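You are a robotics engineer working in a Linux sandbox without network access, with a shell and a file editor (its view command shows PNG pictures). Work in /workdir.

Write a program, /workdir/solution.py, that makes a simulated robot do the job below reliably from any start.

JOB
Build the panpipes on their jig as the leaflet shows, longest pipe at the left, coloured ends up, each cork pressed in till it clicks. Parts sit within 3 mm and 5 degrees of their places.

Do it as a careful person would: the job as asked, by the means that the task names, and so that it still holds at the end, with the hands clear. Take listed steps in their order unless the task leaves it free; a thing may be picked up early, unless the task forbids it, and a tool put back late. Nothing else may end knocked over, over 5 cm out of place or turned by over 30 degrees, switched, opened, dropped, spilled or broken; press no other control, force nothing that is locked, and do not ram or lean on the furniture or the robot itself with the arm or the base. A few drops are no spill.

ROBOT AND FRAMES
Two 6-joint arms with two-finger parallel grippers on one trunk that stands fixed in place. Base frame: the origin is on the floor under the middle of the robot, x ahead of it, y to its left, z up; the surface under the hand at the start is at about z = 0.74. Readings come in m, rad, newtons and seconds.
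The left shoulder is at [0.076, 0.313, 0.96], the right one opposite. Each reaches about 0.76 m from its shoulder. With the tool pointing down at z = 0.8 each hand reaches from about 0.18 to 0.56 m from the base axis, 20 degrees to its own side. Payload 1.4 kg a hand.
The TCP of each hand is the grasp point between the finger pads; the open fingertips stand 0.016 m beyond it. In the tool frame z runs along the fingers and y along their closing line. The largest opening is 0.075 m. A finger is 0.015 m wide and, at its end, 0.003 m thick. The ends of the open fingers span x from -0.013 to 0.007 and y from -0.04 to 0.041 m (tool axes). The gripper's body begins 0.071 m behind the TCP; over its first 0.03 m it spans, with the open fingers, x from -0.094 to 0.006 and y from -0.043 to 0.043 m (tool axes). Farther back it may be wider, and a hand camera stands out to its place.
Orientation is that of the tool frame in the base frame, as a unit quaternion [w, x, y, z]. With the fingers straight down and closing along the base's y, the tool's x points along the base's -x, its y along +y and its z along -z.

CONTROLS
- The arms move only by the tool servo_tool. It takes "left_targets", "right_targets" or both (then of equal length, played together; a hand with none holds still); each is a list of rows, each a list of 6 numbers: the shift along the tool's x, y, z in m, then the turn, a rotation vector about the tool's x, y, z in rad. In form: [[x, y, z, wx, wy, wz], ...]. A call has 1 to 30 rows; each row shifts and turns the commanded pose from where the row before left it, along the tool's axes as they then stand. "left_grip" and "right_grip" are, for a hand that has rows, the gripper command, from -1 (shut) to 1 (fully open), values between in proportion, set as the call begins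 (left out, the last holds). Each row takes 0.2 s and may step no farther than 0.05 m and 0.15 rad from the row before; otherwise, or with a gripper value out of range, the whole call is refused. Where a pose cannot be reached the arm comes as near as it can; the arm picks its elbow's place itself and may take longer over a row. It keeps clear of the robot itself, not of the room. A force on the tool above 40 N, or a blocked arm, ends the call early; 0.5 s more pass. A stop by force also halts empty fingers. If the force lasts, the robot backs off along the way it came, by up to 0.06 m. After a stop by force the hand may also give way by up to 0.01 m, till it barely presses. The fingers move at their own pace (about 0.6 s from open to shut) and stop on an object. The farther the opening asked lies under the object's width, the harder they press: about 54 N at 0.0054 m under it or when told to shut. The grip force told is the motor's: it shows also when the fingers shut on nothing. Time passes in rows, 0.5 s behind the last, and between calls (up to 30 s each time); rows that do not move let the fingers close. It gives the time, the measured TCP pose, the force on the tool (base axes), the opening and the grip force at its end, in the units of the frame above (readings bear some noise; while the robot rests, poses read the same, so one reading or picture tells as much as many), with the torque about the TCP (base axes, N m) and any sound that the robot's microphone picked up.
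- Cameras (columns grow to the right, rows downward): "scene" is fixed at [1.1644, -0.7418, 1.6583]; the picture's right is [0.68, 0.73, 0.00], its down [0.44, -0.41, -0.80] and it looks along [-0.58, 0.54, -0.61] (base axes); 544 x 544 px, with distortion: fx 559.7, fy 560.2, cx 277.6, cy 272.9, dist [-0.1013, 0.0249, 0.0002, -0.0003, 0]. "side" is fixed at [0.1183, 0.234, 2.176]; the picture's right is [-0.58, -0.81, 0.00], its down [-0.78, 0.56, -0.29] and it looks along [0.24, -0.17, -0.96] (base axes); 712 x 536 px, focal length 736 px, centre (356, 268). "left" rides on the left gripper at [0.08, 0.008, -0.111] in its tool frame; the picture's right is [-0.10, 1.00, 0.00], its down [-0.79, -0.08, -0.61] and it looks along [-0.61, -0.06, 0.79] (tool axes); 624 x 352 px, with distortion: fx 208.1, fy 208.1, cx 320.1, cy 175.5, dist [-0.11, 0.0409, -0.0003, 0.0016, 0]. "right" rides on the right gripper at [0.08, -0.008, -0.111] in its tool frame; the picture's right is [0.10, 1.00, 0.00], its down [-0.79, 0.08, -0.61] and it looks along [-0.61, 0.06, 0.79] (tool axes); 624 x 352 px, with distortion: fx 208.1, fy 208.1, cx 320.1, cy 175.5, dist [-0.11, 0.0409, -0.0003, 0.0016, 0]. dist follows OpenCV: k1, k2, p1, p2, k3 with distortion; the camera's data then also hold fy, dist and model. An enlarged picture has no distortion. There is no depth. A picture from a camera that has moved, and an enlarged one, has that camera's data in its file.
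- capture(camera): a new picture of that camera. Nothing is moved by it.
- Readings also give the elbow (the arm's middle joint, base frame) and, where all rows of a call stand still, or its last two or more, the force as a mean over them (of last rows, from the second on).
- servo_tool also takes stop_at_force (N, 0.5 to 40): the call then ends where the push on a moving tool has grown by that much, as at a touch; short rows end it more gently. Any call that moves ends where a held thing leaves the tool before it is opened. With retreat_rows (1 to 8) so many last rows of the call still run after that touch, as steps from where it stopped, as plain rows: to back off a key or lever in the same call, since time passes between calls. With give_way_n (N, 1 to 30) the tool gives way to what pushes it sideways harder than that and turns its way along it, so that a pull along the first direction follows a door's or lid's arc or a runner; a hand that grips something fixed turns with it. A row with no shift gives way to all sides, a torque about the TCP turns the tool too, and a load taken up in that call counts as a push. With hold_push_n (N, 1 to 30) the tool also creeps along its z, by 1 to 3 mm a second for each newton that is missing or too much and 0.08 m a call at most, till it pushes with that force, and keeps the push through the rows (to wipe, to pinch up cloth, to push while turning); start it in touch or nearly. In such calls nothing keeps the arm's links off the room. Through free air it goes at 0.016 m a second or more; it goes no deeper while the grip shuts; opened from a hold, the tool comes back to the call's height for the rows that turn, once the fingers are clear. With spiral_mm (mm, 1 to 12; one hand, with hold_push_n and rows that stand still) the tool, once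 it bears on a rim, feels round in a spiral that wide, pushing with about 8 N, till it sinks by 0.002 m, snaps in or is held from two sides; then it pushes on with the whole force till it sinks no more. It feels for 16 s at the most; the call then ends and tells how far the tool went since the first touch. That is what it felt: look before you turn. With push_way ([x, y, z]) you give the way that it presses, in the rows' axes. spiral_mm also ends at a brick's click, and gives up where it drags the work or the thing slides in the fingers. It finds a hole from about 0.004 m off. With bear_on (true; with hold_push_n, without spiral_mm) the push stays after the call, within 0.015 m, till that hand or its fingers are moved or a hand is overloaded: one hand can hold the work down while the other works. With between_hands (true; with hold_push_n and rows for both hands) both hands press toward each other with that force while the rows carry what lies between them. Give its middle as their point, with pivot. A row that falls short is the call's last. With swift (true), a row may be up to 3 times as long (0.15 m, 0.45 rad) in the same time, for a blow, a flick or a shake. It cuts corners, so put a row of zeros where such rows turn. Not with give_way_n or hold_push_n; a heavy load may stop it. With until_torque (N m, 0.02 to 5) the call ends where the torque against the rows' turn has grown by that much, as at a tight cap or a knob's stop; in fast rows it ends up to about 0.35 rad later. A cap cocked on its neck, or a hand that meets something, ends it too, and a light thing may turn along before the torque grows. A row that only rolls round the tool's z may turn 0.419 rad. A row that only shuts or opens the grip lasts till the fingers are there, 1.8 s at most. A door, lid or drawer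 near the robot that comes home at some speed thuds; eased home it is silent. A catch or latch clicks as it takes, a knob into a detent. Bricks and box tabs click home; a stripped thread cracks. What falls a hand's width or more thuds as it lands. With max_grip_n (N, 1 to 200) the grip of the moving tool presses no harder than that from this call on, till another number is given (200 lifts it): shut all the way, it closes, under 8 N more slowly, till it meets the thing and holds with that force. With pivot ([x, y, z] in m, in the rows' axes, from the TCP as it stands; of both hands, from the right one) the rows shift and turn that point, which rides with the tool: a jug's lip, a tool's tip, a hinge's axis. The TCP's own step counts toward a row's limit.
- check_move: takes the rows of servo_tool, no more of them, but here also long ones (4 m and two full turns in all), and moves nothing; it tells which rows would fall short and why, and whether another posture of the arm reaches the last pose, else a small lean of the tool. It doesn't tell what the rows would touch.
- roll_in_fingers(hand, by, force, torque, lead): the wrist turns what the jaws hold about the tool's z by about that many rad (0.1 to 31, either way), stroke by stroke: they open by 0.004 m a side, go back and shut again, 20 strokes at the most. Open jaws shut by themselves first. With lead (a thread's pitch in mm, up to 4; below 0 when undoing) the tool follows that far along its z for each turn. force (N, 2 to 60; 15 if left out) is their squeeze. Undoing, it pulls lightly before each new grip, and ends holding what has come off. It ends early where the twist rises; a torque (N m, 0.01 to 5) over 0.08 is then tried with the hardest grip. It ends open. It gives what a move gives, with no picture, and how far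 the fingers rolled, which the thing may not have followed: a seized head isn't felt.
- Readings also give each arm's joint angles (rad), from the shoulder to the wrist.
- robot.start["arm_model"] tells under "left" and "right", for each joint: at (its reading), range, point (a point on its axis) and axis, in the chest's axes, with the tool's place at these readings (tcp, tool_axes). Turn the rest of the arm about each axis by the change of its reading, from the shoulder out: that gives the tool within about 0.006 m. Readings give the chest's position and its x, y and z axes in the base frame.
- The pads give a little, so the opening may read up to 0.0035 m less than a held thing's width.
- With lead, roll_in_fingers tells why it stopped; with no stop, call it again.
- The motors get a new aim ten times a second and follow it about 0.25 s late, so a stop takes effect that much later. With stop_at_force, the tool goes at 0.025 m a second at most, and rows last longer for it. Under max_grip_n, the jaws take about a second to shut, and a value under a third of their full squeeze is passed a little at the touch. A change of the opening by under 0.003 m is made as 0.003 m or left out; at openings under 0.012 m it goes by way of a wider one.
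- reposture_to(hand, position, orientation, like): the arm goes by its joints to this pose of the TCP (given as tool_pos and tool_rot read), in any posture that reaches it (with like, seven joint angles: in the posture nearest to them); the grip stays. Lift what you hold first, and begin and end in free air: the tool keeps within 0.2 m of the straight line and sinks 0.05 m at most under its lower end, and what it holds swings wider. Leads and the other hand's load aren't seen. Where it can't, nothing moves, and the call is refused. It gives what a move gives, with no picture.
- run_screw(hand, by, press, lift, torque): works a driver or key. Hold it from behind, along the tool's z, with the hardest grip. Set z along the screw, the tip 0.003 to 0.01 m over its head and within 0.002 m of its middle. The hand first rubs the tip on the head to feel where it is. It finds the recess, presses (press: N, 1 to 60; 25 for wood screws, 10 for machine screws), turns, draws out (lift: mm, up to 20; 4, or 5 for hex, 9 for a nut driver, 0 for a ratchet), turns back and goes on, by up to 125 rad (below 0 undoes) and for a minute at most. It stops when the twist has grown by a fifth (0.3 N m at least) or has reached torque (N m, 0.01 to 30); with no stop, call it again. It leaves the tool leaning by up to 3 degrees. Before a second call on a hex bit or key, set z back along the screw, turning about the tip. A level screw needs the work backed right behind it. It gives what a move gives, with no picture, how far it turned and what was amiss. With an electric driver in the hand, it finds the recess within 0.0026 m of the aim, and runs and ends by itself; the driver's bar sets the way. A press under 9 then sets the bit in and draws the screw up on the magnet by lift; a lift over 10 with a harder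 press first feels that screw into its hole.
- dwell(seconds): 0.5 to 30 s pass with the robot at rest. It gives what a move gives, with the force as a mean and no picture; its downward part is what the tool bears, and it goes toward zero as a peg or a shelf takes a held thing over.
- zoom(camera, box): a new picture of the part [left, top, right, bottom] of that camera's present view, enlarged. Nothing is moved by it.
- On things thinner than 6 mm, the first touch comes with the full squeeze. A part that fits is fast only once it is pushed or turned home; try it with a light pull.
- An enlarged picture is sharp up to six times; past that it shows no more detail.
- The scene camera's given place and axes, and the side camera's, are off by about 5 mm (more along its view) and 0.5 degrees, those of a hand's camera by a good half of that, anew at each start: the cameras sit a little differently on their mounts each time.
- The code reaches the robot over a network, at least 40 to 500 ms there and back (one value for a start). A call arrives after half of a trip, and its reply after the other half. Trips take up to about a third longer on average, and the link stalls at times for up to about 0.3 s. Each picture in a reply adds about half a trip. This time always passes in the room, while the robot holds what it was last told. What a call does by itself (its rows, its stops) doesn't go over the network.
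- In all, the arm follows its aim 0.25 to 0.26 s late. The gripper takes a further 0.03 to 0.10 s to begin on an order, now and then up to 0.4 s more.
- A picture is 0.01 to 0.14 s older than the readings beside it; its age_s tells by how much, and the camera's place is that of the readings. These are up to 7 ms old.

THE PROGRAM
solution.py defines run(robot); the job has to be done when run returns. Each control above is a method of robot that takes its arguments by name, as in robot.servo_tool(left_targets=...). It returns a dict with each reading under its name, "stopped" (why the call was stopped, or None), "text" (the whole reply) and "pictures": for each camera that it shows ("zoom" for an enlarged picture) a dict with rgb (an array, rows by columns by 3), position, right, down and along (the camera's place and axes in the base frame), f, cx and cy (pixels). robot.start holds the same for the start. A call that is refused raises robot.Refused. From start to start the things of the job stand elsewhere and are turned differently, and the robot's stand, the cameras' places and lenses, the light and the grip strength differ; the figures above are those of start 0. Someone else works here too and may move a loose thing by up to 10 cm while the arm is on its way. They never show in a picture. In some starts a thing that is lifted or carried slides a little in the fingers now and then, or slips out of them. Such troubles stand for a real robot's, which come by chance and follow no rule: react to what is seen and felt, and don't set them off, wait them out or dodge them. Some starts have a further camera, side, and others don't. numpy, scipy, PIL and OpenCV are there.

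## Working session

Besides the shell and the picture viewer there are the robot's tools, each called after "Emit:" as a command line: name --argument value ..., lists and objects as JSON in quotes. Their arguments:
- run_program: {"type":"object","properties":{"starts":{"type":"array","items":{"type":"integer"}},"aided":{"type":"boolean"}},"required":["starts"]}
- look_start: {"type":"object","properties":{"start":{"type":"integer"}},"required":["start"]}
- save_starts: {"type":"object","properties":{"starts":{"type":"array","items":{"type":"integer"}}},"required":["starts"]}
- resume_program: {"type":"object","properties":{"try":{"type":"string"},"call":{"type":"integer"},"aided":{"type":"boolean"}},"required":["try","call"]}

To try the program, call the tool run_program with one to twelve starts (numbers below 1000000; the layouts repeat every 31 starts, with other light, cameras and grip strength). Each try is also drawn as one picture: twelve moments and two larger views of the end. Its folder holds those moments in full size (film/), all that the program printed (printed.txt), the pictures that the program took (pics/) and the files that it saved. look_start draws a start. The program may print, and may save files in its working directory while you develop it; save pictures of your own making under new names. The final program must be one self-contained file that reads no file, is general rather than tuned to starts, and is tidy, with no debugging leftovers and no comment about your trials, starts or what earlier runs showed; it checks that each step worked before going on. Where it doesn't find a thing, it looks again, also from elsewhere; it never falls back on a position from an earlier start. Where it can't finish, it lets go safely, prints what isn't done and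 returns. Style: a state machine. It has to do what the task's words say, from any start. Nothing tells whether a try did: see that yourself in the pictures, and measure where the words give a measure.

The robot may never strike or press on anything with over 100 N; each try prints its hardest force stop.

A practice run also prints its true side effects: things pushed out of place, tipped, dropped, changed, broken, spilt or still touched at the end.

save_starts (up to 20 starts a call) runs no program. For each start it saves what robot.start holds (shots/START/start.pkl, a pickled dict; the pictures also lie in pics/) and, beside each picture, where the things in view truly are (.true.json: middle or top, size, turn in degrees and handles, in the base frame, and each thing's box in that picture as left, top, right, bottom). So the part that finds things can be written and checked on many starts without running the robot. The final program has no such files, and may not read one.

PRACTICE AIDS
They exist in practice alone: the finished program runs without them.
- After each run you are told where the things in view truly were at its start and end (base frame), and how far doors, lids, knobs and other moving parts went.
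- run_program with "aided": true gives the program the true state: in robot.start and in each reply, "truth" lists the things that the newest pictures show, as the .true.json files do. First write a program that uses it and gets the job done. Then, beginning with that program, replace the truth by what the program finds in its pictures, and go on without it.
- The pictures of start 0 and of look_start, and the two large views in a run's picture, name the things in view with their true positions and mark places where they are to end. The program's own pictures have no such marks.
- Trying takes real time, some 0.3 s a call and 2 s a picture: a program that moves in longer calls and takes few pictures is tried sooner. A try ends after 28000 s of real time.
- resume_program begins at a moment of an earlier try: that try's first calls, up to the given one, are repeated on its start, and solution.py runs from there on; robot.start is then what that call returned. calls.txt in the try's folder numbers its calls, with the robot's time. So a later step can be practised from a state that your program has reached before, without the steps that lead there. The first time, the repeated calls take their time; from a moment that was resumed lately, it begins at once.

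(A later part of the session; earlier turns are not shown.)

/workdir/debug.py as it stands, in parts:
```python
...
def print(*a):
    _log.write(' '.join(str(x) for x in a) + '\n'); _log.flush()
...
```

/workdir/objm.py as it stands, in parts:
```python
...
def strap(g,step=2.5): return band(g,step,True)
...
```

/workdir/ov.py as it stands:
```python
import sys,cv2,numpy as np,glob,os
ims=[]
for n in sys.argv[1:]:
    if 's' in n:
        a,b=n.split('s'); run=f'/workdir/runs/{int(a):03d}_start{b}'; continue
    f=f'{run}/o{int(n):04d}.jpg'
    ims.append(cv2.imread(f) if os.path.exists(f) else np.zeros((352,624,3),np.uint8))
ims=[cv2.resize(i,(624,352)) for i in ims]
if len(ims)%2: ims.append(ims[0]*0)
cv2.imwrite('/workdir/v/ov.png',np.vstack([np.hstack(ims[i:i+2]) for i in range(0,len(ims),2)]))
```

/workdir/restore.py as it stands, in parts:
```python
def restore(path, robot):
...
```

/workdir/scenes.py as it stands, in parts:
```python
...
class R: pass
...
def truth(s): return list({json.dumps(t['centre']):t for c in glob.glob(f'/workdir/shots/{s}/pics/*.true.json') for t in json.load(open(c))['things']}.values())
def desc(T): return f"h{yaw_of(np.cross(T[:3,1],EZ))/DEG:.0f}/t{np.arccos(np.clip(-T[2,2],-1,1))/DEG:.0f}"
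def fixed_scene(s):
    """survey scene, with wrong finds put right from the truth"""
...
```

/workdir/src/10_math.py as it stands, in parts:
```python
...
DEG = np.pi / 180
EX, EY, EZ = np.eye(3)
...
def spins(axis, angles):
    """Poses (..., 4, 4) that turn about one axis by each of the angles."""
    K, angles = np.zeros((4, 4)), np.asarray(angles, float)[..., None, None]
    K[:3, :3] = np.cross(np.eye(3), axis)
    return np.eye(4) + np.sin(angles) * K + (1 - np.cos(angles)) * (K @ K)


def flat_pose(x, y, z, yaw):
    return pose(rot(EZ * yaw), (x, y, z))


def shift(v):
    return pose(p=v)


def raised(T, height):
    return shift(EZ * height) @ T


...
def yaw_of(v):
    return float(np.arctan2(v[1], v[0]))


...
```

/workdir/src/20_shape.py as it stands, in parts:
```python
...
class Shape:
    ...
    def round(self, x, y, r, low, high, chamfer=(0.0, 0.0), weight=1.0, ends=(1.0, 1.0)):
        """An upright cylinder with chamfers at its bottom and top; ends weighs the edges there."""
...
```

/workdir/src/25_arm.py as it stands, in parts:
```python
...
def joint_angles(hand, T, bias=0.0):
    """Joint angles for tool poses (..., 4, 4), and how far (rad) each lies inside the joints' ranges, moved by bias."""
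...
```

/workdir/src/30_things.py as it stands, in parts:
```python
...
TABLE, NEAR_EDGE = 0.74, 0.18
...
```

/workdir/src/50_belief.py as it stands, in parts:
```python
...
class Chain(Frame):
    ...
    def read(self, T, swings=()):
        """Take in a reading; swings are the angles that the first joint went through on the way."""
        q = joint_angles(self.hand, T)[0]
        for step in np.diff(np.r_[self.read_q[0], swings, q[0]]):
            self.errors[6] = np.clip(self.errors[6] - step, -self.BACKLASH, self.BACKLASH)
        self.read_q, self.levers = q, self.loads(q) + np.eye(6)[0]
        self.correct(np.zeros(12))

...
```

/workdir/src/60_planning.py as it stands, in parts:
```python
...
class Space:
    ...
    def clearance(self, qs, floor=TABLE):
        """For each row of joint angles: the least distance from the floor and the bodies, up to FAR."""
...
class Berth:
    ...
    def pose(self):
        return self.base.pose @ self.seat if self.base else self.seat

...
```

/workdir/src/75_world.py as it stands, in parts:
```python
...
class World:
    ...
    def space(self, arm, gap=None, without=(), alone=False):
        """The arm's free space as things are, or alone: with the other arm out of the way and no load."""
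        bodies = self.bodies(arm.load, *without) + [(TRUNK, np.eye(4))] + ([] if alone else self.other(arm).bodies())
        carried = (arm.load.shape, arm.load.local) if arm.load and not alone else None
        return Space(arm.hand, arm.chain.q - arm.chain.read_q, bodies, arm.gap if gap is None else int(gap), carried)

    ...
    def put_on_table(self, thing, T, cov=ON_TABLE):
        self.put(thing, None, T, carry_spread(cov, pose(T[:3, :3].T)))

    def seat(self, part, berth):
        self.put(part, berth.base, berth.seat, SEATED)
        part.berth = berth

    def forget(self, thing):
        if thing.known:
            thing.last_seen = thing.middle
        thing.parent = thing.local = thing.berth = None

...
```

Emit:
run_program --starts '[0,9,20,23]'

```text
start 0: the program ran to its end; ended at 1907 s after 1078 calls; force stops 0; side effects: none; picture: runs/023_start0/film.png
truly, at the start (base frame, m): plain band middle [0.327, 0.029, 0.748], turned 47.0 degrees; strap band middle [0.598, 0.108, 0.748], turned -131.0 degrees; cane pipe middle [0.612, 0.31, 0.838], turned -98.0 degrees; cane pipe middle [0.605, 0.258, 0.829], turned -98.0 degrees; cane pipe middle [0.619, 0.361, 0.821], turned -98.0 degrees; cane pipe middle [0.568, 0.369, 0.81], turned -98.0 degrees; cane pipe middle [0.554, 0.266, 0.804], turned -98.0 degrees; cane pipe middle [0.509, 0.324, 0.797], turned -98.0 degrees; cane pipe middle [0.502, 0.273, 0.792], turned -98.0 degrees; cane pipe middle [0.516, 0.376, 0.788], turned -98.0 degrees; tuning cork middle [0.45, -0.077, 0.749], turned 116.0 degrees; tuning cork middle [0.443, -0.16, 0.76], turned -90.0 degrees; tuning cork middle [0.439, -0.252, 0.749], turned 9.0 degrees; tuning cork middle [0.504, -0.071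, 0.749], turned 151.0 degrees; tuning cork middle [0.477, -0.263, 0.749], turned 122.0 degrees; tuning cork middle [0.635, -0.143, 0.749], turned -48.0 degrees
truly, at the end (base frame, m): plain band middle [0.46, 0.08, 0.778], turned -90.0 degrees; strap band middle [0.46, 0.081, 0.81], turned -91.0 degrees; cane pipe middle [0.559, 0.204, 0.838], turned -151.0 degrees; cane pipe middle [0.465, 0.144, 0.858], turned -158.0 degrees; cane pipe middle [0.46, 0.111, 0.829], turned -171.0 degrees; cane pipe middle [0.46, 0.09, 0.819], turned 5.0 degrees; cane pipe middle [0.46, 0.069, 0.813], turned 170.0 degrees; cane pipe middle [0.46, 0.048, 0.805], turned 118.0 degrees; cane pipe middle [0.46, 0.027, 0.801], turned 119.0 degrees; cane pipe middle [0.46, 0.006, 0.797], turned 64.0 degrees; tuning cork middle [0.46, 0.027, 0.843], turned -60.0 degrees; tuning cork middle [0.47, 0.156, 0.936], turned -87.0 degrees; tuning cork middle [0.46, 0.111, 0.9], turned -67.0 degrees; tuning cork middle [0.459, 0.069, 0.867], turned -71.0 degrees; tuning cork middle [0.559, 0.204, 0.926], turned -132.0 degrees; tuning cork middle [0.46, 0.007, 0.835], turned -88.0 degrees
calls 1078 real 2043s cpu 185s open 2 clicked 8
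798 search cork
923 inspect: a part is out of place
959 release: the pipe 2 does not sit right
962 search pipe 2
968 approach: the pipe 2 is not where it was
970 search pipe 2
976 approach: the pipe 2 is not where it was
977 search pipe 2
979 choose: no hand can take the pipe 2
981 search pipe 2
985 approach: the pipe 2 is not where it was
986 search pipe 2
993 approach: the pipe 2 is not where it was
994 search pipe 2

start 9: the program ran to its end; ended at 1100 s after 585 calls; force stops 0; side effects: none; picture: runs/023_start9/film.png
truly, at the start (base frame, m): plain band middle [0.352, 0.215, 0.748], turned 42.0 degrees; strap band middle [0.597, 0.253, 0.748], turned -94.0 degrees; cane pipe middle [0.521, 0.442, 0.838], turned -91.0 degrees; cane pipe middle [0.52, 0.39, 0.829], turned -91.0 degrees; cane pipe middle [0.522, 0.494, 0.821], turned -91.0 degrees; cane pipe middle [0.47, 0.495, 0.81], turned -91.0 degrees; cane pipe middle [0.468, 0.391, 0.804], turned -91.0 degrees; cane pipe middle [0.417, 0.444, 0.797], turned -91.0 degrees; cane pipe middle [0.416, 0.392, 0.792], turned -91.0 degrees; cane pipe middle [0.418, 0.496, 0.788], turned -91.0 degrees; tuning cork middle [0.464, 0.019, 0.749], turned -164.0 degrees; tuning cork middle [0.461, -0.03, 0.749], turned 55.0 degrees; tuning cork middle [0.403, -0.112, 0.749], turned -150.0 degrees; tuning cork middle [0.515, 0.046, 0.755], turned 0.0 degrees; tuning cork middle [0.512, -0.14, 0.749], turned -90.0 degrees; tuning cork middle [0.574, 0.069, 0.749], turned -83.0 degrees
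truly, at the end (base frame, m): plain band middle [0.51, 0.18, 0.778], turned -90.0 degrees; strap band middle [0.346, 0.148, 0.748], turned 156.0 degrees; cane pipe middle [0.51, 0.253, 0.846], turned 121.0 degrees; cane pipe middle [0.51, 0.233, 0.837], turned -160.0 degrees; cane pipe middle [0.51, 0.211, 0.829], turned -160.0 degrees; cane pipe middle [0.51, 0.191, 0.819], turned -90.0 degrees; cane pipe middle [0.51, 0.17, 0.813], turned 38.0 degrees; cane pipe middle [0.51, 0.148, 0.805], turned 37.0 degrees; cane pipe middle [0.51, 0.127, 0.801], turned 46.0 degrees; cane pipe middle [0.51, 0.106, 0.797], turned -160.0 degrees; tuning cork middle [0.464, 0.019, 0.749], turned -164.0 degrees; tuning cork middle [0.461, -0.03, 0.749], turned 55.0 degrees; tuning cork middle [0.403, -0.112, 0.749], turned -150.0 degrees; tuning cork middle [0.516, 0.046, 0.755], turned 1.0 degrees; tuning cork middle [0.512, -0.14, 0.749], turned -90.0 degrees; tuning cork middle [0.574, 0.069, 0.749], turned -83.0 degrees
calls 585 real 1146s cpu 104s open 9 clicked 0
14 approach: the plain band is not where it was
14 search plain band

start 20: the program ran to its end; ended at 1610 s after 936 calls; force stops 0; side effects: none; picture: runs/023_start20/film.png
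truly, at the start (base frame, m): plain band middle [0.255, 0.194, 0.748], turned -108.0 degrees; strap band middle [0.322, -0.047, 0.748], turned -107.0 degrees; cane pipe middle [0.599, 0.316, 0.838], turned -86.0 degrees; cane pipe middle [0.602, 0.265, 0.829], turned -86.0 degrees; cane pipe middle [0.595, 0.368, 0.821], turned -86.0 degrees; cane pipe middle [0.543, 0.365, 0.81], turned -86.0 degrees; cane pipe middle [0.55, 0.261, 0.804], turned -86.0 degrees; cane pipe middle [0.495, 0.31, 0.797], turned -86.0 degrees; cane pipe middle [0.498, 0.258, 0.792], turned -86.0 degrees; cane pipe middle [0.492, 0.362, 0.788], turned -86.0 degrees; tuning cork middle [0.414, -0.068, 0.749], turned 161.0 degrees; tuning cork middle [0.443, -0.21, 0.76], turned -90.0 degrees; tuning cork middle [0.391, -0.232, 0.749], turned -63.0 degrees; tuning cork middle [0.478, -0.109, 0.749], turned 11.0 degrees; tuning cork middle [0.481, -0.289, 0.749], turned 103.0 degrees; tuning cork middle [0.529, -0.083, 0.749], turned 125.0 degrees
truly, at the end (base frame, m): plain band middle [0.46, 0.029, 0.778], turned -90.0 degrees; strap band middle [0.461, 0.029, 0.81], turned -90.0 degrees; cane pipe middle [0.46, 0.103, 0.846], turned -170.0 degrees; cane pipe middle [0.46, 0.082, 0.837], turned -180.0 degrees; cane pipe middle [0.46, 0.061, 0.829], turned -180.0 degrees; cane pipe middle [0.46, 0.04, 0.819], turned -129.0 degrees; cane pipe middle [0.46, 0.019, 0.812], turned -170.0 degrees; cane pipe middle [0.46, -0.002, 0.805], turned -70.0 degrees; cane pipe middle [0.46, -0.023, 0.801], turned -43.0 degrees; cane pipe middle [0.46, -0.044, 0.796], turned -160.0 degrees; tuning cork middle [0.46, -0.023, 0.843], turned -71.0 degrees; tuning cork middle [0.46, 0.061, 0.9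], turned -120.0 degrees; tuning cork middle [0.46, 0.103, 0.934], turned 98.0 degrees; tuning cork middle [0.46, -0.044, 0.835], turned -24.0 degrees; tuning cork middle [0.46, 0.082, 0.916], turned -110.0 degrees; tuning cork middle [0.46, 0.019, 0.867], turned -43.0 degrees
calls 936 real 1677s cpu 164s open 4 clicked 8
10 search plain band
555 approach: the fingers have no room at the cork
593 approach: the fingers have no room at the cork
694 approach: the fingers have no room at the cork
749 search cork
760 approach: the fingers have no room at the cork
762 search cork
766 approach: the fingers have no room at the cork
912 inspect: a part is out of place
912 choose: no hand can take the plain band
915 choose: no hand can take the plain band
917 choose: no hand can take the plain band
919 choose: no hand can take the plain band
921 choose: no hand can take the plain band

start 23: the program ran to its end; ended at 2338 s after 1143 calls; force stops 0; side effects: none; picture: runs/023_start23/film.png
truly, at the start (base frame, m): plain band middle [0.702, 0.351, 0.748], turned 64.0 degrees; strap band middle [0.59, 0.04, 0.748], turned -92.0 degrees; cane pipe middle [0.565, 0.284, 0.838], turned -87.0 degrees; cane pipe middle [0.569, 0.233, 0.829], turned -87.0 degrees; cane pipe middle [0.562, 0.336, 0.821], turned -87.0 degrees; cane pipe middle [0.51, 0.333, 0.81], turned -87.0 degrees; cane pipe middle [0.517, 0.229, 0.804], turned -87.0 degrees; cane pipe middle [0.462, 0.278, 0.797], turned -87.0 degrees; cane pipe middle [0.465, 0.226, 0.792], turned -87.0 degrees; cane pipe middle [0.458, 0.33, 0.788], turned -87.0 degrees; tuning cork middle [0.449, -0.128, 0.749], turned -21.0 degrees; tuning cork middle [0.422, -0.189, 0.749], turned 9.0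 degrees; tuning cork middle [0.429, -0.23, 0.749], turned 170.0 degrees; tuning cork middle [0.54, -0.163, 0.76], turned -90.0 degrees; tuning cork middle [0.559, -0.291, 0.749], turned 32.0 degrees; tuning cork middle [0.619, -0.115, 0.749], turned -160.0 degrees
truly, at the end (base frame, m): plain band middle [0.51, 0.03, 0.778], turned -90.0 degrees; strap band middle [0.51, 0.032, 0.81], turned -91.0 degrees; cane pipe middle [0.543, 0.235, 0.838], turned -149.0 degrees; cane pipe middle [0.507, 0.167, 0.803], turned 175.0 degrees; cane pipe middle [0.51, 0.061, 0.829], turned -164.0 degrees; cane pipe middle [0.51, 0.04, 0.819], turned -92.0 degrees; cane pipe middle [0.51, 0.019, 0.812], turned -70.0 degrees; cane pipe middle [0.51, -0.002, 0.805], turned -76.0 degrees; cane pipe middle [0.51, -0.023, 0.801], turned -57.0 degrees; cane pipe middle [0.51, -0.043, 0.797], turned -110.0 degrees; tuning cork middle [0.543, 0.235, 0.926], turned 120.0 degrees; tuning cork middle [0.51, 0.061, 0.9], turned -74.0 degrees; tuning cork middle [0.496, 0.236, 0.765], turned 128.0 degrees; tuning cork middle [0.51, 0.019, 0.867], turned 2.0 degrees; tuning cork middle [0.51, -0.002, 0.852], turned -78.0 degrees; tuning cork middle [0.51, -0.023, 0.843], turned -142.0 degrees
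calls 1143 real 2643s cpu 160s open 2 clicked 8
10 search plain band
888 inspect: a part is out of place
909 carry: the pipe 2 is not seen over its place
924 carry: the pipe 2 is not seen over its place
939 carry: the pipe 2 is not seen over its place
954 carry: the pipe 2 is not seen over its place
969 carry: the pipe 2 is not seen over its place
984 carry: the pipe 2 is not seen over its place
999 carry: the pipe 2 has slid in the fingers
1015 carry: the pipe 2 has slid in the fingers
1030 carry: the pipe 2 is not seen over its place
1053 carry: the pipe 2 is not seen over its place
1076 carry: the pipe 2 is not seen over its place
1091 carry: the pipe 2 has slid in the fingers
```

```bash
cd /workdir; for s in 0 20 23; do L=runs/023_start$s/log.txt; n=$(grep -a -n "^== inspect" $L | head -1 | cut -d: -f1); m=$(grep -a -n "a part is out of place" $L | head -1 | cut -d: -f1); echo "--- $s $n $m"; sed -n ${n},${m}p $L | grep -a "follow\|BAD\|==" | cut -c1-130 | head -30; done
```

```text
--- 0 1796 2037
== inspect (call 918, 1604s)
   #923 pipe stand 0.75/14 BAD [-1.2 0.4 0.2 0.1 0.1 0.1] sd[0.4 0.7 0.5 0.2 0.3 0.2]
   follow pipe 2 True [-0.9 -0.4 12.9 -1.6 1.1 0.3]
   #923 cork 0.31/39 BAD [-0.5 -0.8 0.6 -0.4 -0.1 0.0] sd[1.3 2.4 0.4 1.1 0.7 3.6]
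   follow cork True [-0.0 -0.2 -12.3 -2.5 0.1 0.0]
--- 20 1843 2058
== inspect (call 906, 1588s)
   follow plain band True [2.5 0.3 1.2 -1.5 -15.7 -0.3]
   follow pipe 6 True [-0.0 1.2 24.2 -2.4 -4.5 -0.2]
   #909 cork 0.29/52 BAD [-0.4 0.8 0.3 -0.8 -0.3 0.9] sd[0.7 0.4 1.7 0.5 0.5 2.8]
   follow pipe 7 True [-0.8 -0.4 -1.2 0.2 1.2 -0.0]
   #909 cork 0.29/51 BAD [-0.4 0.8 0.5 -0.8 -0.3 0.9] sd[0.7 0.4 1.7 0.5 0.5 2.8]
   follow cork True [-1.1 1.1 -9.8 1.7 -0.7 0.1]
   follow pipe 1 True [1.4 0.9 1.7 0.7 -0.9 0.1]
   #912 pipe 4 0.52/102 BAD [0.2 -0.1 0.1 -0.1 -0.0 0.0] sd[0.2 0.2 0.2 0.1 0.1 0.2]
   #912 pipe 4 0.51/102 BAD [0.2 -0.1 0.1 -0.1 -0.0 0.0] sd[0.2 0.2 0.2 0.1 0.1 0.2]
   follow pipe 4 False [0.0 0.0 0.0 0.0 0.0 0.0]
   #912 pipe 4 0.52/102 BAD [0.2 -0.1 0.1 -0.1 -0.0 0.0] sd[0.2 0.2 0.2 0.1 0.1 0.2]
   follow pipe 5 True [0.4 0.0 4.5 0.3 -1.8 0.0]
   #912 pipe 4 0.51/102 BAD [0.2 -0.2 0.2 -0.1 0.0 0.0] sd[0.2 0.2 0.2 0.1 0.1 0.2]
   #912 pipe 4 0.51/102 BAD [0.2 -0.1 0.2 -0.1 0.0 0.0] sd[0.2 0.2 0.2 0.1 0.1 0.2]
   #912 pipe 4 0.51/102 BAD [0.2 -0.1 0.2 -0.1 0.0 0.0] sd[0.2 0.2 0.2 0.1 0.1 0.2]
   #912 pipe 4 0.51/102 BAD [0.2 -0.1 0.2 -0.1 0.0 0.0] sd[0.2 0.2 0.2 0.1 0.1 0.2]
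--- 23 1815 2040
== inspect (call 882, 1678s)
   #885 cork 0.96/7 BAD [-0.0 0.0 -0.1 0.0 -0.1 0.0] sd[0.4 0.3 0.3 0.7 0.7 0.7]
   #885 cork 0.97/7 BAD [-0.0 0.0 -0.1 0.0 -0.1 0.0] sd[0.3 0.3 0.3 0.7 0.7 0.7]
   follow pipe 2 True [0.1 0.4 5.2 -1.3 1.1 -0.0]
   follow pipe 4 True [-0.1 -0.2 1.2 0.1 -0.2 0.0]
   follow cork False [0.0 0.0 0.0 0.0 0.0 0.0]
   follow cork False [0.0 0.0 0.0 0.0 0.0 0.0]
   #888 cork 0.41/60 BAD [-1.7 -3.0 0.8 0.8 -0.8 0.0] sd[1.1 1.0 0.5 0.6 0.6 1.1]
   #888 cork 0.41/61 BAD [-1.7 -3.0 0.8 0.9 -0.8 0.0] sd[1.1 1.0 0.5 0.6 0.6 1.1]
   #888 cork 0.40/61 BAD [-1.7 -3.0 0.9 0.8 -0.8 0.0] sd[1.1 1.0 0.5 0.6 0.6 1.1]
   #888 cork 0.41/60 BAD [-1.8 -3.1 1.0 0.8 -0.8 0.0] sd[1.1 1.0 0.5 0.6 0.6 1.1]
   follow cork True [-0.1 -2.6 4.1 -0.1 15.9 0.3]
```

```bash
cd /workdir && grep -a "^##\|!!" runs/023_start9/log.txt | tail -16 | cut -c1-150; for s in 0 20 23; do echo "--- $s"; grep -a "^##\|!!" runs/023_start$s/log.txt | cut -c1-130 | grep -a "band\|cork\|!!" | head -28; done
```

```text
## pipe 5 at [482.7 386.4 804.5] cost 0.3 left w18 h108/t30 -> jig [522.8 164.4 759.9] 
## pipe 6 at [432.6 439.1 797. ] cost 0.4 left w18 h108/t30 -> jig [522.9 142.6 759.8] 
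## pipe 7 at [431.1 386.1 792.5] cost 0.6 left w18 h88/t15 -> jig [522.3 120.6 759.8] 
## pipe 8 at [434.8 489.6 788.6] cost 1.3 left w18 h-2/t15 -> jig [522.2  99.  759.8] 
## strap band at [610.6 243.8 748. ] cost 33.5 left w3 h-4/t45 -> table [ 344.3 -230.6  748. ] DETOUR
## strap band at [ 344.8 -232.9  748.1] cost 32.2 right w27 h9/t15 -> table [ 318.9 -162.2  748. ] DETOUR
## strap band at [ 317.4 -160.5  747.9] cost 32.3 left w27 h-87/t15 -> table [400.6  22.1 748. ] DETOUR
## strap band at [400.2  22.3 748. ] cost 32.3 right w27 h86/t15 -> table [317.9 -19.6 748. ] DETOUR
## strap band at [316.1 -17.4 748. ] cost 32.3 left w27 h-63/t15 -> table [328.9 279.4 748. ] DETOUR
## strap band at [329.1 279.2 747.9] cost 32.3 left w27 h-85/t15 -> table [ 314.3 -104.9  748. ] DETOUR
## strap band at [ 313.6 -104.4  748. ] cost 32.3 right w27 h28/t15 -> table [ 301.5 -136.2  748. ] DETOUR
## strap band at [ 301.4 -134.2  747.9] cost 32.3 left w27 h-94/t15 -> table [357.1  96.8 748. ] DETOUR
## strap band at [357.3  96.6 748. ] cost 32.3 right w27 h154/t15 -> table [390.2  51.7 748. ] DETOUR
## strap band at [388.5  53.  747.9] cost 32.3 left w27 h-88/t15 -> table [324.5 -36.4 748. ] DETOUR
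## strap band at [324.3 -36.9 748. ] cost 32.2 right w27 h12/t15 -> table [354.9  86.5 748. ] DETOUR
## strap band at [356.3  86.2 748. ] cost 32.2 left w27 h-26/t15 -> table [355.1 141.3 748. ] DETOUR
--- 0
## plain band at [324.2  26.2 748. ] cost 0.2 left w27 h46/t15 -> jig [457.2  75.3 778. ] 
## strap band at [594.4 107.5 748. ] cost 2.0 right w27 h49/t43 -> jig [456.8  80.  809.9] 
## cork at [ 472.4 -264.7  749. ] cost 1.0 right w18 h-58/t15 -> pipe 1 [456.7 153.6 932.2] 
## cork at [ 438.5 -160.8  760.1] cost 1.2 left w18 h-70/t30 -> pipe 2 [456.5 132.4 914.2] 
## cork at [ 434.3 -252.7  749. ] cost 0.6 right w18 h6/t40 -> pipe 3 [456.7 111.3 898.3] 
## cork at [ 576.3 -173.5  749. ] cost 2.1 right w18 h-19/t30 -> pipe 4 [456.2  89.5 877.3] 
## cork at [500.2 -72.4 749. ] cost 2.8 left w18 h-26/t30 -> table [345.  116.1 749. ] DETOUR
## cork at [345.6 113.5 749. ] cost 0.5 right w18 h93/t45 -> pipe 5 [455.8  68.  865.2] 
## cork at [ 624.1 -140.8  749. ] cost 3.3 right w18 h-41/t45 -> table [ 456.2 -275.4  749. ] DETOUR
## cork at [ 619.8 -220.   749. ] cost 4.0 right w18 h124/t15 -> table [ 482.6 -302.3  749. ] DETOUR
## cork at [ 481.  -302.4  749. ] cost 0.5 right w18 h-35/t45 -> pipe 6 [455.8  46.7 850.2] 
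## cork at [444.7 -78.5 749. ] cost 5.0 right w25 h85/t24 -> table [331.5  35.6 749. ] DETOUR
## cork at [332.1  35.7 748.8] cost 0.6 right w18 h67/t45 -> pipe 7 [455.6  25.5 841.3] 
## cork at [ 468.6 -268.4  749. ] cost 0.5 right w18 h33/t45 -> pipe 8 [455.6   4.  833.2] 
!! MISHAP a part is out of place
!! MISHAP the pipe 2 does not sit right
!! MISHAP the pipe 2 is not where it was
!! MISHAP the pipe 2 is not where it was
!! MISHAP no hand can take the pipe 2
!! MISHAP the pipe 2 is not where it was
!! MISHAP the pipe 2 is not where it was
!! MISHAP the pipe 2 is not where it was
!! MISHAP the pipe stand is not where it was
!! MISHAP the pipe stand is not where it was
!! MISHAP the pipe 2 is not where it was
--- 20
## plain band at [252.3 187.9 748. ] cost 0.2 right w27 h70/t15 -> jig [450.5  14.1 778. ] 
## strap band at [311.8 -53.6 748. ] cost 0.3 right w27 h71/t35 -> jig [451.6  15.  809.8] 
## cork at [ 372.  -243.2  749. ] cost 0.5 left w18 h-65/t45 -> pipe 1 [455.2  88.8 932.4] 
## cork at [ 460.3 -304.5  749. ] cost 0.9 right w18 h-80/t35 -> pipe 2 [454.6  68.1 914.3] 
## cork at [ 424.5 -225.1  759.9] cost 1.2 right w18 h108/t30 -> pipe 3 [453.6  46.  898.2] 
## cork at [ 514.4 -100.5  749. ] cost 1.7 right w18 h124/t30 -> pipe 4 [452.7  25.9 877.1] 
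!! MISHAP the fingers have no room at the cork
## cork at [ 559.2 -271.4  749. ] cost 2.2 right w18 h-71/t30 -> pipe 4 [452.9  25.9 877.1] 
## cork at [516.6 -98.4 747.7] cost 2.4 right w18 h122/t39 -> pipe 5 [452.4   5.1 865. ] 
!! MISHAP the fingers have no room at the cork
## cork at [517.5 -98.4 747.8] cost 3.3 right w18 h122/t30 -> pipe 5 [453.    5.9 865.1] 
## cork at [ 571.1 -218.1  749. ] cost 3.2 right w18 h-11/t15 -> table [ 325.6 -259.1  749. ] DETOUR
## cork at [ 323.  -262.4  749. ] cost 0.5 right w18 h84/t45 -> pipe 6 [451.9 -15.  850.1] 
## cork at [ 465.4 -122.6  749. ] cost 4.9 right w18 h-81/t18 -> table [ 315.1 -177.2  749. ] DETOUR
!! MISHAP the fingers have no room at the cork
## cork at [402.1 -79.7 749. ] cost 5.2 left w25 h7/t48 -> table [351.   1. 749.] DETOUR
## cork at [350.3   1.7 749. ] cost 0.5 right w18 h-27/t45 -> pipe 7 [451.5 -37.  841. ] 
## cork at [ 465.6 -123.6  749. ] cost 6.3 right w25 h83/t37 -> table [ 306.2 -208.6  749. ] DETOUR
!! MISHAP the fingers have no room at the cork
## cork at [ 466.1 -123.6  749. ] cost 4.9 right w18 h-83/t18 -> table [348.3 -51.  749. ] DETOUR
!! MISHAP the fingers have no room at the cork
## cork at [ 465.2 -124.2  748.7] cost 6.0 right w25 h-87/t11 -> table [ 376.  -248.6  749. ] DETOUR
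## cork at [ 375.8 -250.8  749. ] cost 0.5 right w18 h-66/t45 -> pipe 8 [450.3 -58.2 832.9] 
!! MISHAP a part is out of place
!! MISHAP no hand can take the plain band
!! MISHAP no hand can take the plain band
!! MISHAP no hand can take the plain band
!! MISHAP no hand can take the plain band
--- 23
## plain band at [708.3 360.6 748. ] cost 5.8 left w3 h64/t46 -> table [390.  141.8 748. ] DETOUR
## plain band at [385.6 138.1 748. ] cost 0.2 left w27 h-53/t25 -> jig [518.3  39.2 778. ] 
## strap band at [597.9  47.2 748. ] cost 4.7 right w3 h-92/t30 -> table [276.3 -52.3 748. ] DETOUR
## strap band at [274.4 -50.1 747.9] cost 0.6 right w27 h113/t50 -> jig [516.6  34.9 810. ] 
## cork at [ 456.2 -122.6  749. ] cost 0.5 left w18 h-18/t45 -> pipe 1 [516.3 108.2 932.2] 
## cork at [ 434.6 -226.3  749. ] cost 1.2 right w18 h-8/t15 -> pipe 2 [517.   86.1 914.1] 
## cork at [ 429.8 -186.4  749. ] cost 0.6 right w18 h10/t40 -> pipe 3 [517.1  65.4 898.2] 
## cork at [ 594.7 -252.8  760.1] cost 1.3 right w18 h-20/t45 -> pipe 4 [516.9  44.8 877.1] 
## cork at [ 547.2 -159.8  759.9] cost 1.4 right w18 h-20/t45 -> pipe 5 [517.2  23.7 865. ] 
## cork at [ 566.5 -286.5  749. ] cost 1.5 right w18 h34/t45 -> pipe 6 [517.4   2.6 850.1] 
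## cork at [ 627.4 -110.3  749. ] cost 3.3 right w18 h20/t30 -> table [ 388.6 -237.1  749. ] DETOUR
## cork at [ 390.  -235.8  749. ] cost 1.1 right w18 h15/t15 -> pipe 7 [516.9 -18.5 841.1] 
## cork at [ 630.1 -202.9  749. ] cost 5.0 right w25 h-1/t24 -> table [316.4 178.3 749. ] DETOUR
## cork at [313.3 180.2 749. ] cost 0.5 right w18 h56/t45 -> pipe 8 [516.9 -40.4 833.1] 
!! MISHAP a part is out of place
!! MISHAP the pipe 2 is not seen over its place
!! MISHAP the pipe 2 is not seen over its place
!! MISHAP the pipe 2 is not seen over its place
!! MISHAP the pipe 2 is not seen over its place
!! MISHAP the pipe 2 is not seen over its place
!! MISHAP the pipe 2 is not seen over its place
!! MISHAP the pipe 2 has slid in the fingers
!! MISHAP the pipe 2 has slid in the fingers
!! MISHAP the pipe 2 is not seen over its place
!! MISHAP the pipe 2 is not seen over its place
!! MISHAP the pipe 2 is not seen over its place
!! MISHAP the pipe 2 has slid in the fingers
!! MISHAP the pipe 2 has slid in the fingers
```

```bash
cd /workdir && cat > t.py <<'EOF'
from scenes import *
L=open('runs/023_start9/log.txt').read().split('\n')
i=[k for k,l in enumerate(L) if l.startswith('## strap')][0]; print(L[i-1])
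n=int(L[i-1].split('call ')[1].split(',')[0])
job=restore(f'/workdir/runs/023_start9/ck{n:04d}.pkl',R()); w=job.world
berth=w.homes[w.strap]; g=w.strap.grips[0]
print('jig',w.jig.pose[:3,3])
for arm in w.arms:
    bias=arm.chain.q-arm.chain.read_q; print(arm.hand,'bias',bias/DEG)
    rows=[]
    for j,k in itertools.product(range(len(g.holds)),range(2)):
        T=berth.pose@g.holds[j,k]
        Ts=np.array([raised(T,r) for r in berth.rises]); q,room=joint_angles(arm.hand,Ts,bias)
        free=w.space(arm,34,[w.strap],alone=True).clearance(q)
        rows.append((min(room.min()/DEG,free.min()*3000),desc(T),T[:3,3],room/DEG,free*1000,q[-1]/DEG))
    for r in sorted(rows,key=lambda r:-r[0])[:6]: print(*r[1:])
EOF
export OMP_NUM_THREADS=1; python3 t.py
```

```text
== choose (call 330, 638s)
jig [0.522 0.173 0.74 ]
left bias [-0.122 -0.174 -0.181 -2.959 -1.775  1.088]
h89/t25 [0.523 0.248 0.822] [24.586 12.089 -6.63 ] [-0.105  7.798 22.76 ] [  7.139  51.445  40.697  91.619 -24.828 -81.4  ]
h89/t35 [0.523 0.25  0.821] [22.301 10.584 -6.988] [ 7.091  7.842 22.703] [  9.915  53.534  41.959  91.978 -34.389 -77.149]
h89/t25 [0.524 0.259 0.822] [23.432 10.906 -8.205] [ 3.435  7.806 23.838] [  8.467  52.608  38.57   93.195 -24.734 -79.941]
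h89/t35 [0.524 0.261 0.821] [20.622  8.875 -9.159] [ 7.386  7.809 23.592] [ 11.221  55.077  39.127  94.148 -34.209 -75.583]
h89/t35 [0.523 0.227 0.821] [25.615 13.925 -3.024] [-3.939  7.841 26.444] [  7.15   50.963  46.602  88.014 -34.703 -80.485]
h89/t12 [0.524 0.256 0.821] [24.964 11.712 -8.78 ] [-4.533  7.798 23.986] [  4.155  51.118  36.269  93.77  -12.039 -85.075]
right bias [-1.505 -0.253  0.532 -0.782  1.047  0.164]
h-91/t35 [0.522 0.086 0.821] [ -6.595  -6.595 -11.147] [ 7.955 30.    30.   ] [ 28.936  68.434  13.761  78.887  29.899 124.731]
h-91/t35 [0.522 0.097 0.821] [ -7.716  -7.716 -22.148] [ 7.893 30.    30.   ] [ 29.967  68.655  13.761  78.11   29.56  125.852]
h89/t50 [0.522 0.084 0.82 ] [ 21.109  14.712 -25.546] [ 7.919 30.    30.   ] [ 31.773  66.335  13.761  67.481  40.273 -45.337]
h89/t50 [0.522 0.095 0.82 ] [ 18.976  11.806 -36.013] [ 8.019 30.    30.   ] [ 32.743  66.61   13.761  66.52   39.747 -44.271]
h-91/t35 [0.522 0.12  0.821] [ -9.962  -9.962 -46.727] [ 7.961 29.755 30.   ] [ 32.054  69.128  13.761  76.541  28.845 128.098]
h89/t50 [0.522 0.118 0.82 ] [ 13.289  -1.678 -59.655] [ 8.222 29.448 30.   ] [ 34.705  67.192  13.761  64.607  38.657 -42.167]
```

```bash
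cd /workdir && L=runs/023_start20/log.txt; for n in $(grep -a -n "no room" $L | cut -d: -f1); do sed -n $((n-12)),$((n+8))p $L | grep -a " cork [01]\|follow\|##\|!!" | cut -c1-120; echo; done
```

```text
   #552 cork 0.83/57 [-0.0 -0.1 0.1 0.1 0.2 0.0] sd[0.3 0.1 0.1 0.3 0.3 0.4]
   #551 cork 0.86/52 [-0.3 0.8 0.4 -0.0 -0.1 -0.0] sd[0.1 0.3 0.3 0.3 0.3 0.4]
   #552 cork 0.82/58 [-0.1 -1.0 0.9 0.0 -0.1 0.0] sd[0.2 0.1 0.1 0.3 0.3 0.4]
## cork at [ 514.4 -100.5  749. ] cost 1.7 right w18 h124/t30 -> pipe 4 [452.7  25.9 877.1] 
   #555 cork 0.92/87 [0.9 -0.1 1.2 -0.1 0.2 -0.9] sd[0.7 0.1 0.9 0.4 0.5 5.0]
   follow cork True [1.6 -13.8 10.1 -1.1 1.3 -1.5]
!! MISHAP the fingers have no room at the cork
   #557 cork 0.86/89 [0.2 0.3 0.1 -0.0 0.1 -8.0] sd[0.5 0.7 0.4 0.4 0.3 8.7]
   follow cork True [-3.2 11.1 -10.1 -1.2 -0.4 -12.3]
   #557 cork 0.85/89 [-0.0 -0.0 -0.0 -0.0 -0.0 -2.5] sd[0.3 0.5 0.3 0.4 0.3 6.7]
## cork at [ 559.2 -271.4  749. ] cost 2.2 right w18 h-71/t30 -> pipe 4 [452.9  25.9 877.1] 

   #589 cork 0.66/34 [-0.0 -0.0 0.1 0.0 0.2 0.0] sd[0.2 0.1 0.1 0.3 0.4 0.4]
   #588 cork 0.81/49 [-0.2 0.5 0.0 -0.1 0.1 0.0] sd[0.1 0.1 0.3 0.3 0.3 0.4]
   #589 cork 0.74/56 [0.2 -0.4 1.2 0.1 0.3 -0.0] sd[0.2 0.1 0.1 0.3 0.3 0.4]
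## cork at [516.6 -98.4 747.7] cost 2.4 right w18 h122/t39 -> pipe 5 [452.4   5.1 865. ] 
   #593 cork 0.87/83 [1.9 -3.2 1.9 0.8 0.2 -4.6] sd[0.3 0.2 0.6 0.4 0.4 4.5]
   follow cork True [-0.5 -1.8 -0.8 0.4 -0.2 -4.5]
!! MISHAP the fingers have no room at the cork
   #596 cork 0.81/88 [-1.6 0.8 2.8 -0.4 -0.3 -1.6] sd[0.3 0.4 0.2 0.4 0.3 4.3]
   follow cork True [0.6 1.1 1.3 -0.0 -0.0 -1.2]
   #596 cork 0.81/88 [-0.2 0.1 0.3 0.1 -0.3 -1.7] sd[0.2 0.4 0.1 0.4 0.3 4.2]
## cork at [517.5 -98.4 747.8] cost 3.3 right w18 h122/t30 -> pipe 5 [453.    5.9 865.1] 

   #691 cork 0.62/46 [-0.0 -0.0 0.1 0.2 0.1 0.0] sd[0.2 0.2 0.1 0.3 0.3 0.4]
   #690 cork 0.82/51 [-0.0 -0.2 -0.0 -0.3 -0.2 0.0] sd[0.1 0.1 0.3 0.3 0.3 0.3]
   #691 cork 0.73/43 [0.2 0.0 0.8 -0.4 -0.1 0.0] sd[0.2 0.2 0.1 0.3 0.3 0.4]
## cork at [ 465.4 -122.6  749. ] cost 4.9 right w18 h-81/t18 -> table [ 315.1 -177.2  749. ] DETOUR
   #694 cork 0.80/87 [-0.4 -0.2 -0.3 0.0 0.1 -6.3] sd[0.8 0.4 0.7 0.4 0.4 7.6]
   follow cork True [-2.9 0.7 -1.4 18.2 26.1 -8.6]
!! MISHAP the fingers have no room at the cork
   #696 cork 0.67/89 [1.6 1.0 1.4 1.3 -0.4 2.5] sd[0.2 0.2 0.1 0.3 0.4 6.6]
   follow cork True [1.7 0.9 1.1 0.7 -0.3 2.6]
   #696 cork 0.67/89 BAD [-0.0 0.1 0.0 0.8 -0.0 0.8] sd[0.2 0.2 0.1 0.3 0.3 5.9]
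## cork at [402.1 -79.7 749. ] cost 5.2 left w25 h7/t48 -> table [351.   1. 749.] DETOUR

   #757 cork 0.59/99 [0.1 -0.1 0.1 -2.5 0.4 -0.0] sd[0.2 0.1 0.3 0.5 0.4 0.4]
   follow cork True [0.1 -0.1 0.1 -2.2 0.0 -0.0]
   #760 cork 0.66/98 [0.2 -0.1 -0.2 -0.0 0.2 -4.3] sd[0.8 0.4 0.7 0.5 0.7 7.6]
   follow cork True [0.0 -0.3 -1.8 4.5 16.6 -6.5]
!! MISHAP the fingers have no room at the cork
   #762 cork 0.65/92 [-0.8 0.5 -0.4 0.5 2.6 -7.6] sd[0.6 0.4 0.5 0.4 0.4 7.7]
   follow cork True [-2.3 1.3 0.6 3.8 7.1 -7.8]
   #762 cork 0.67/92 BAD [-0.2 0.1 -0.1 -0.1 0.9 -4.3] sd[0.5 0.3 0.4 0.3 0.4 6.1]

   #764 find cork 0.59/91  sd[0.1 0.1 0.1 0.1 0.1 0.1]
## cork at [ 466.1 -123.6  749. ] cost 4.9 right w18 h-83/t18 -> table [348.3 -51.  749. ] DETOUR
   #766 cork 0.78/87 [-0.4 -0.2 -0.3 0.0 0.2 -7.0] sd[0.8 0.4 0.6 0.4 0.4 7.5]
   follow cork True [-2.6 -0.3 -0.4 19.8 26.9 -9.9]
!! MISHAP the fingers have no room at the cork
   #768 cork 0.77/89 [1.1 1.0 1.0 0.4 0.2 1.4] sd[0.5 0.1 0.4 0.3 0.4 5.6]
   follow cork True [1.3 0.7 0.9 0.2 0.2 1.5]
   #768 cork 0.76/90 [-0.1 0.1 -0.1 0.2 0.1 0.2] sd[0.4 0.1 0.3 0.3 0.4 4.6]
## cork at [ 465.2 -124.2  748.7] cost 6.0 right w25 h-87/t11 -> table [ 376.  -248.6  749. ] DETOUR
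```

```bash
cd /workdir && cat > t.py <<'EOF'
from scenes import *
seen={}
for s in range(31):
    job=fixed_scene(s); w=job.world
    tr=[t for t in truth(s) if 'jig' in t['name']]
    seen.setdefault((round(w.jig.pose[0,3]/0.05-0.2)*5+1,round(w.jig.pose[1,3]/0.05+0.4)*5-2),[]).append((s,round(yaw_of(w.jig.pose[:3,0])/DEG)))
for k in sorted(seen): print(k,seen[k])
job=fixed_scene(9); w=job.world
for p in w.pipes: w.seat(p,w.homes[p])
w.seat(w.plain,w.homes[w.plain])
for t in (w.stand,w.block,w.leaflet,*w.corks): w.forget(t)
g=w.strap.grips[0]; berth=w.homes[w.strap]
def way(h,he):
    phi=np.arcsin(max(h-he,0)/0.147); m=np.array([0,0.0735,-0.008])
    return raised(berth.pose,h)@shift(m+EY*0.016*np.sin(phi))@spins(EX,phi)@shift(-m)
for k in sorted(seen):
    out=[]
    w.put_on_table(w.jig,flat_pose(k[0]/100+0.01,k[1]/100,TABLE,0))
    for he in (1,0.1,0.075):
      for arm in w.arms:
        Ts=np.array([way(h,he)@g.holds.reshape(-1,4,4) for h in (0,0.04,0.075,0.1,0.125,0.148)])
        q,room=joint_angles(arm.hand,Ts,np.array([0,0,0,-2,0,0])*DEG); sp=w.space(arm,34,[w.strap],alone=True)
        free=np.array([sp.clearance(x) for x in q]).min(0); r=np.where(free>0.003,room.min(0),-9); j=r.argmax()
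        out.append(f'{arm.hand[0]}{r[j]/DEG:5.1f} {desc(Ts[0,j])} y{(Ts[0,j][1,3]-k[1]/100)*1000:.0f}'.ljust(22))
    print(k,*out)
EOF
export OMP_NUM_THREADS=1; python3 t.py; python3 ov.py 23s20 555 557 593 694 696 760
```

```text
(46, -2) [(1, 0), (4, 2), (15, -1), (25, 0), (29, -1)]
(46, 3) [(5, -1), (10, 0), (16, 1), (18, 1), (20, -2)]
(46, 8) [(0, -1), (3, -1), (12, 0), (14, -1), (19, 0), (21, 0), (24, 1), (27, -1), (30, -2)]
(46, 13) [(6, 2), (11, 1), (26, -1)]
(46, 18) [(8, 1)]
(51, 3) [(2, 0), (7, -1), (22, -1), (23, 1), (28, 0)]
(51, 8) [(17, 0)]
(51, 13) [(13, -1)]
(51, 18) [(9, 1)]
(46, -2) l 11.2 h90/t35 y88     r 33.8 h90/t50 y-32    l  7.6 h90/t35 y88     r 33.1 h90/t43 y13     l  0.1 h90/t35 y77     r 29.7 h90/t35 y-8    
(46, 3) l 19.3 h90/t35 y88     r 34.2 h90/t50 y-78    l 11.3 h90/t35 y77     r 32.6 h90/t43 y-31    l  3.6 h90/t35 y77     r 30.5 h90/t35 y-53   
(46, 8) l 17.8 h90/t35 y77     r 32.2 h90/t50 y-89    l 10.5 h90/t35 y77     r 33.2 h90/t43 y-88    l  5.2 h90/t35 y77     r 30.5 h90/t35 y-87   
(46, 13) l 11.9 h90/t35 y77     r 27.8 h90/t50 y-89    l  8.7 h90/t35 y77     r 32.3 h90/t50 y-78    l  5.7 h90/t35 y77     r 30.3 h90/t43 y-88   
(46, 18) l  5.3 h90/t35 y77     r 20.6 h90/t50 y-89    l  6.0 h90/t35 y77     r 27.3 h90/t50 y-89    l  5.1 h90/t35 y77     r 29.8 h90/t50 y-89   
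(51, 3) l 13.7 h90/t35 y77     r 20.6 h90/t50 y-89    l -0.9 h90/t35 y77     r 24.8 h90/t50 y-55    l-22.7 h90/t35 y77     r 22.3 h90/t43 y-54   
(51, 8) l  9.0 h90/t35 y77     r 16.8 h90/t50 y-89    l -0.2 h90/t35 y77     r 24.5 h90/t50 y-89    l -8.2 h90/t35 y77     r 22.0 h90/t50 y-55   
(51, 13) l  2.9 h90/t35 y77     r  8.1 h90/t50 y-89    l -1.6 h90/t35 y77     r 18.9 h90/t50 y-89    l -6.0 h90/t35 y77     r 22.1 h90/t50 y-89   
(51, 18) l -4.8 h90/t35 y77     r-16.9 h-90/t35 y-88   l -4.8 h90/t35 y77     r  7.1 h90/t50 y-89    l -6.3 h90/t35 y77     r 12.8 h90/t50 y-89   
```

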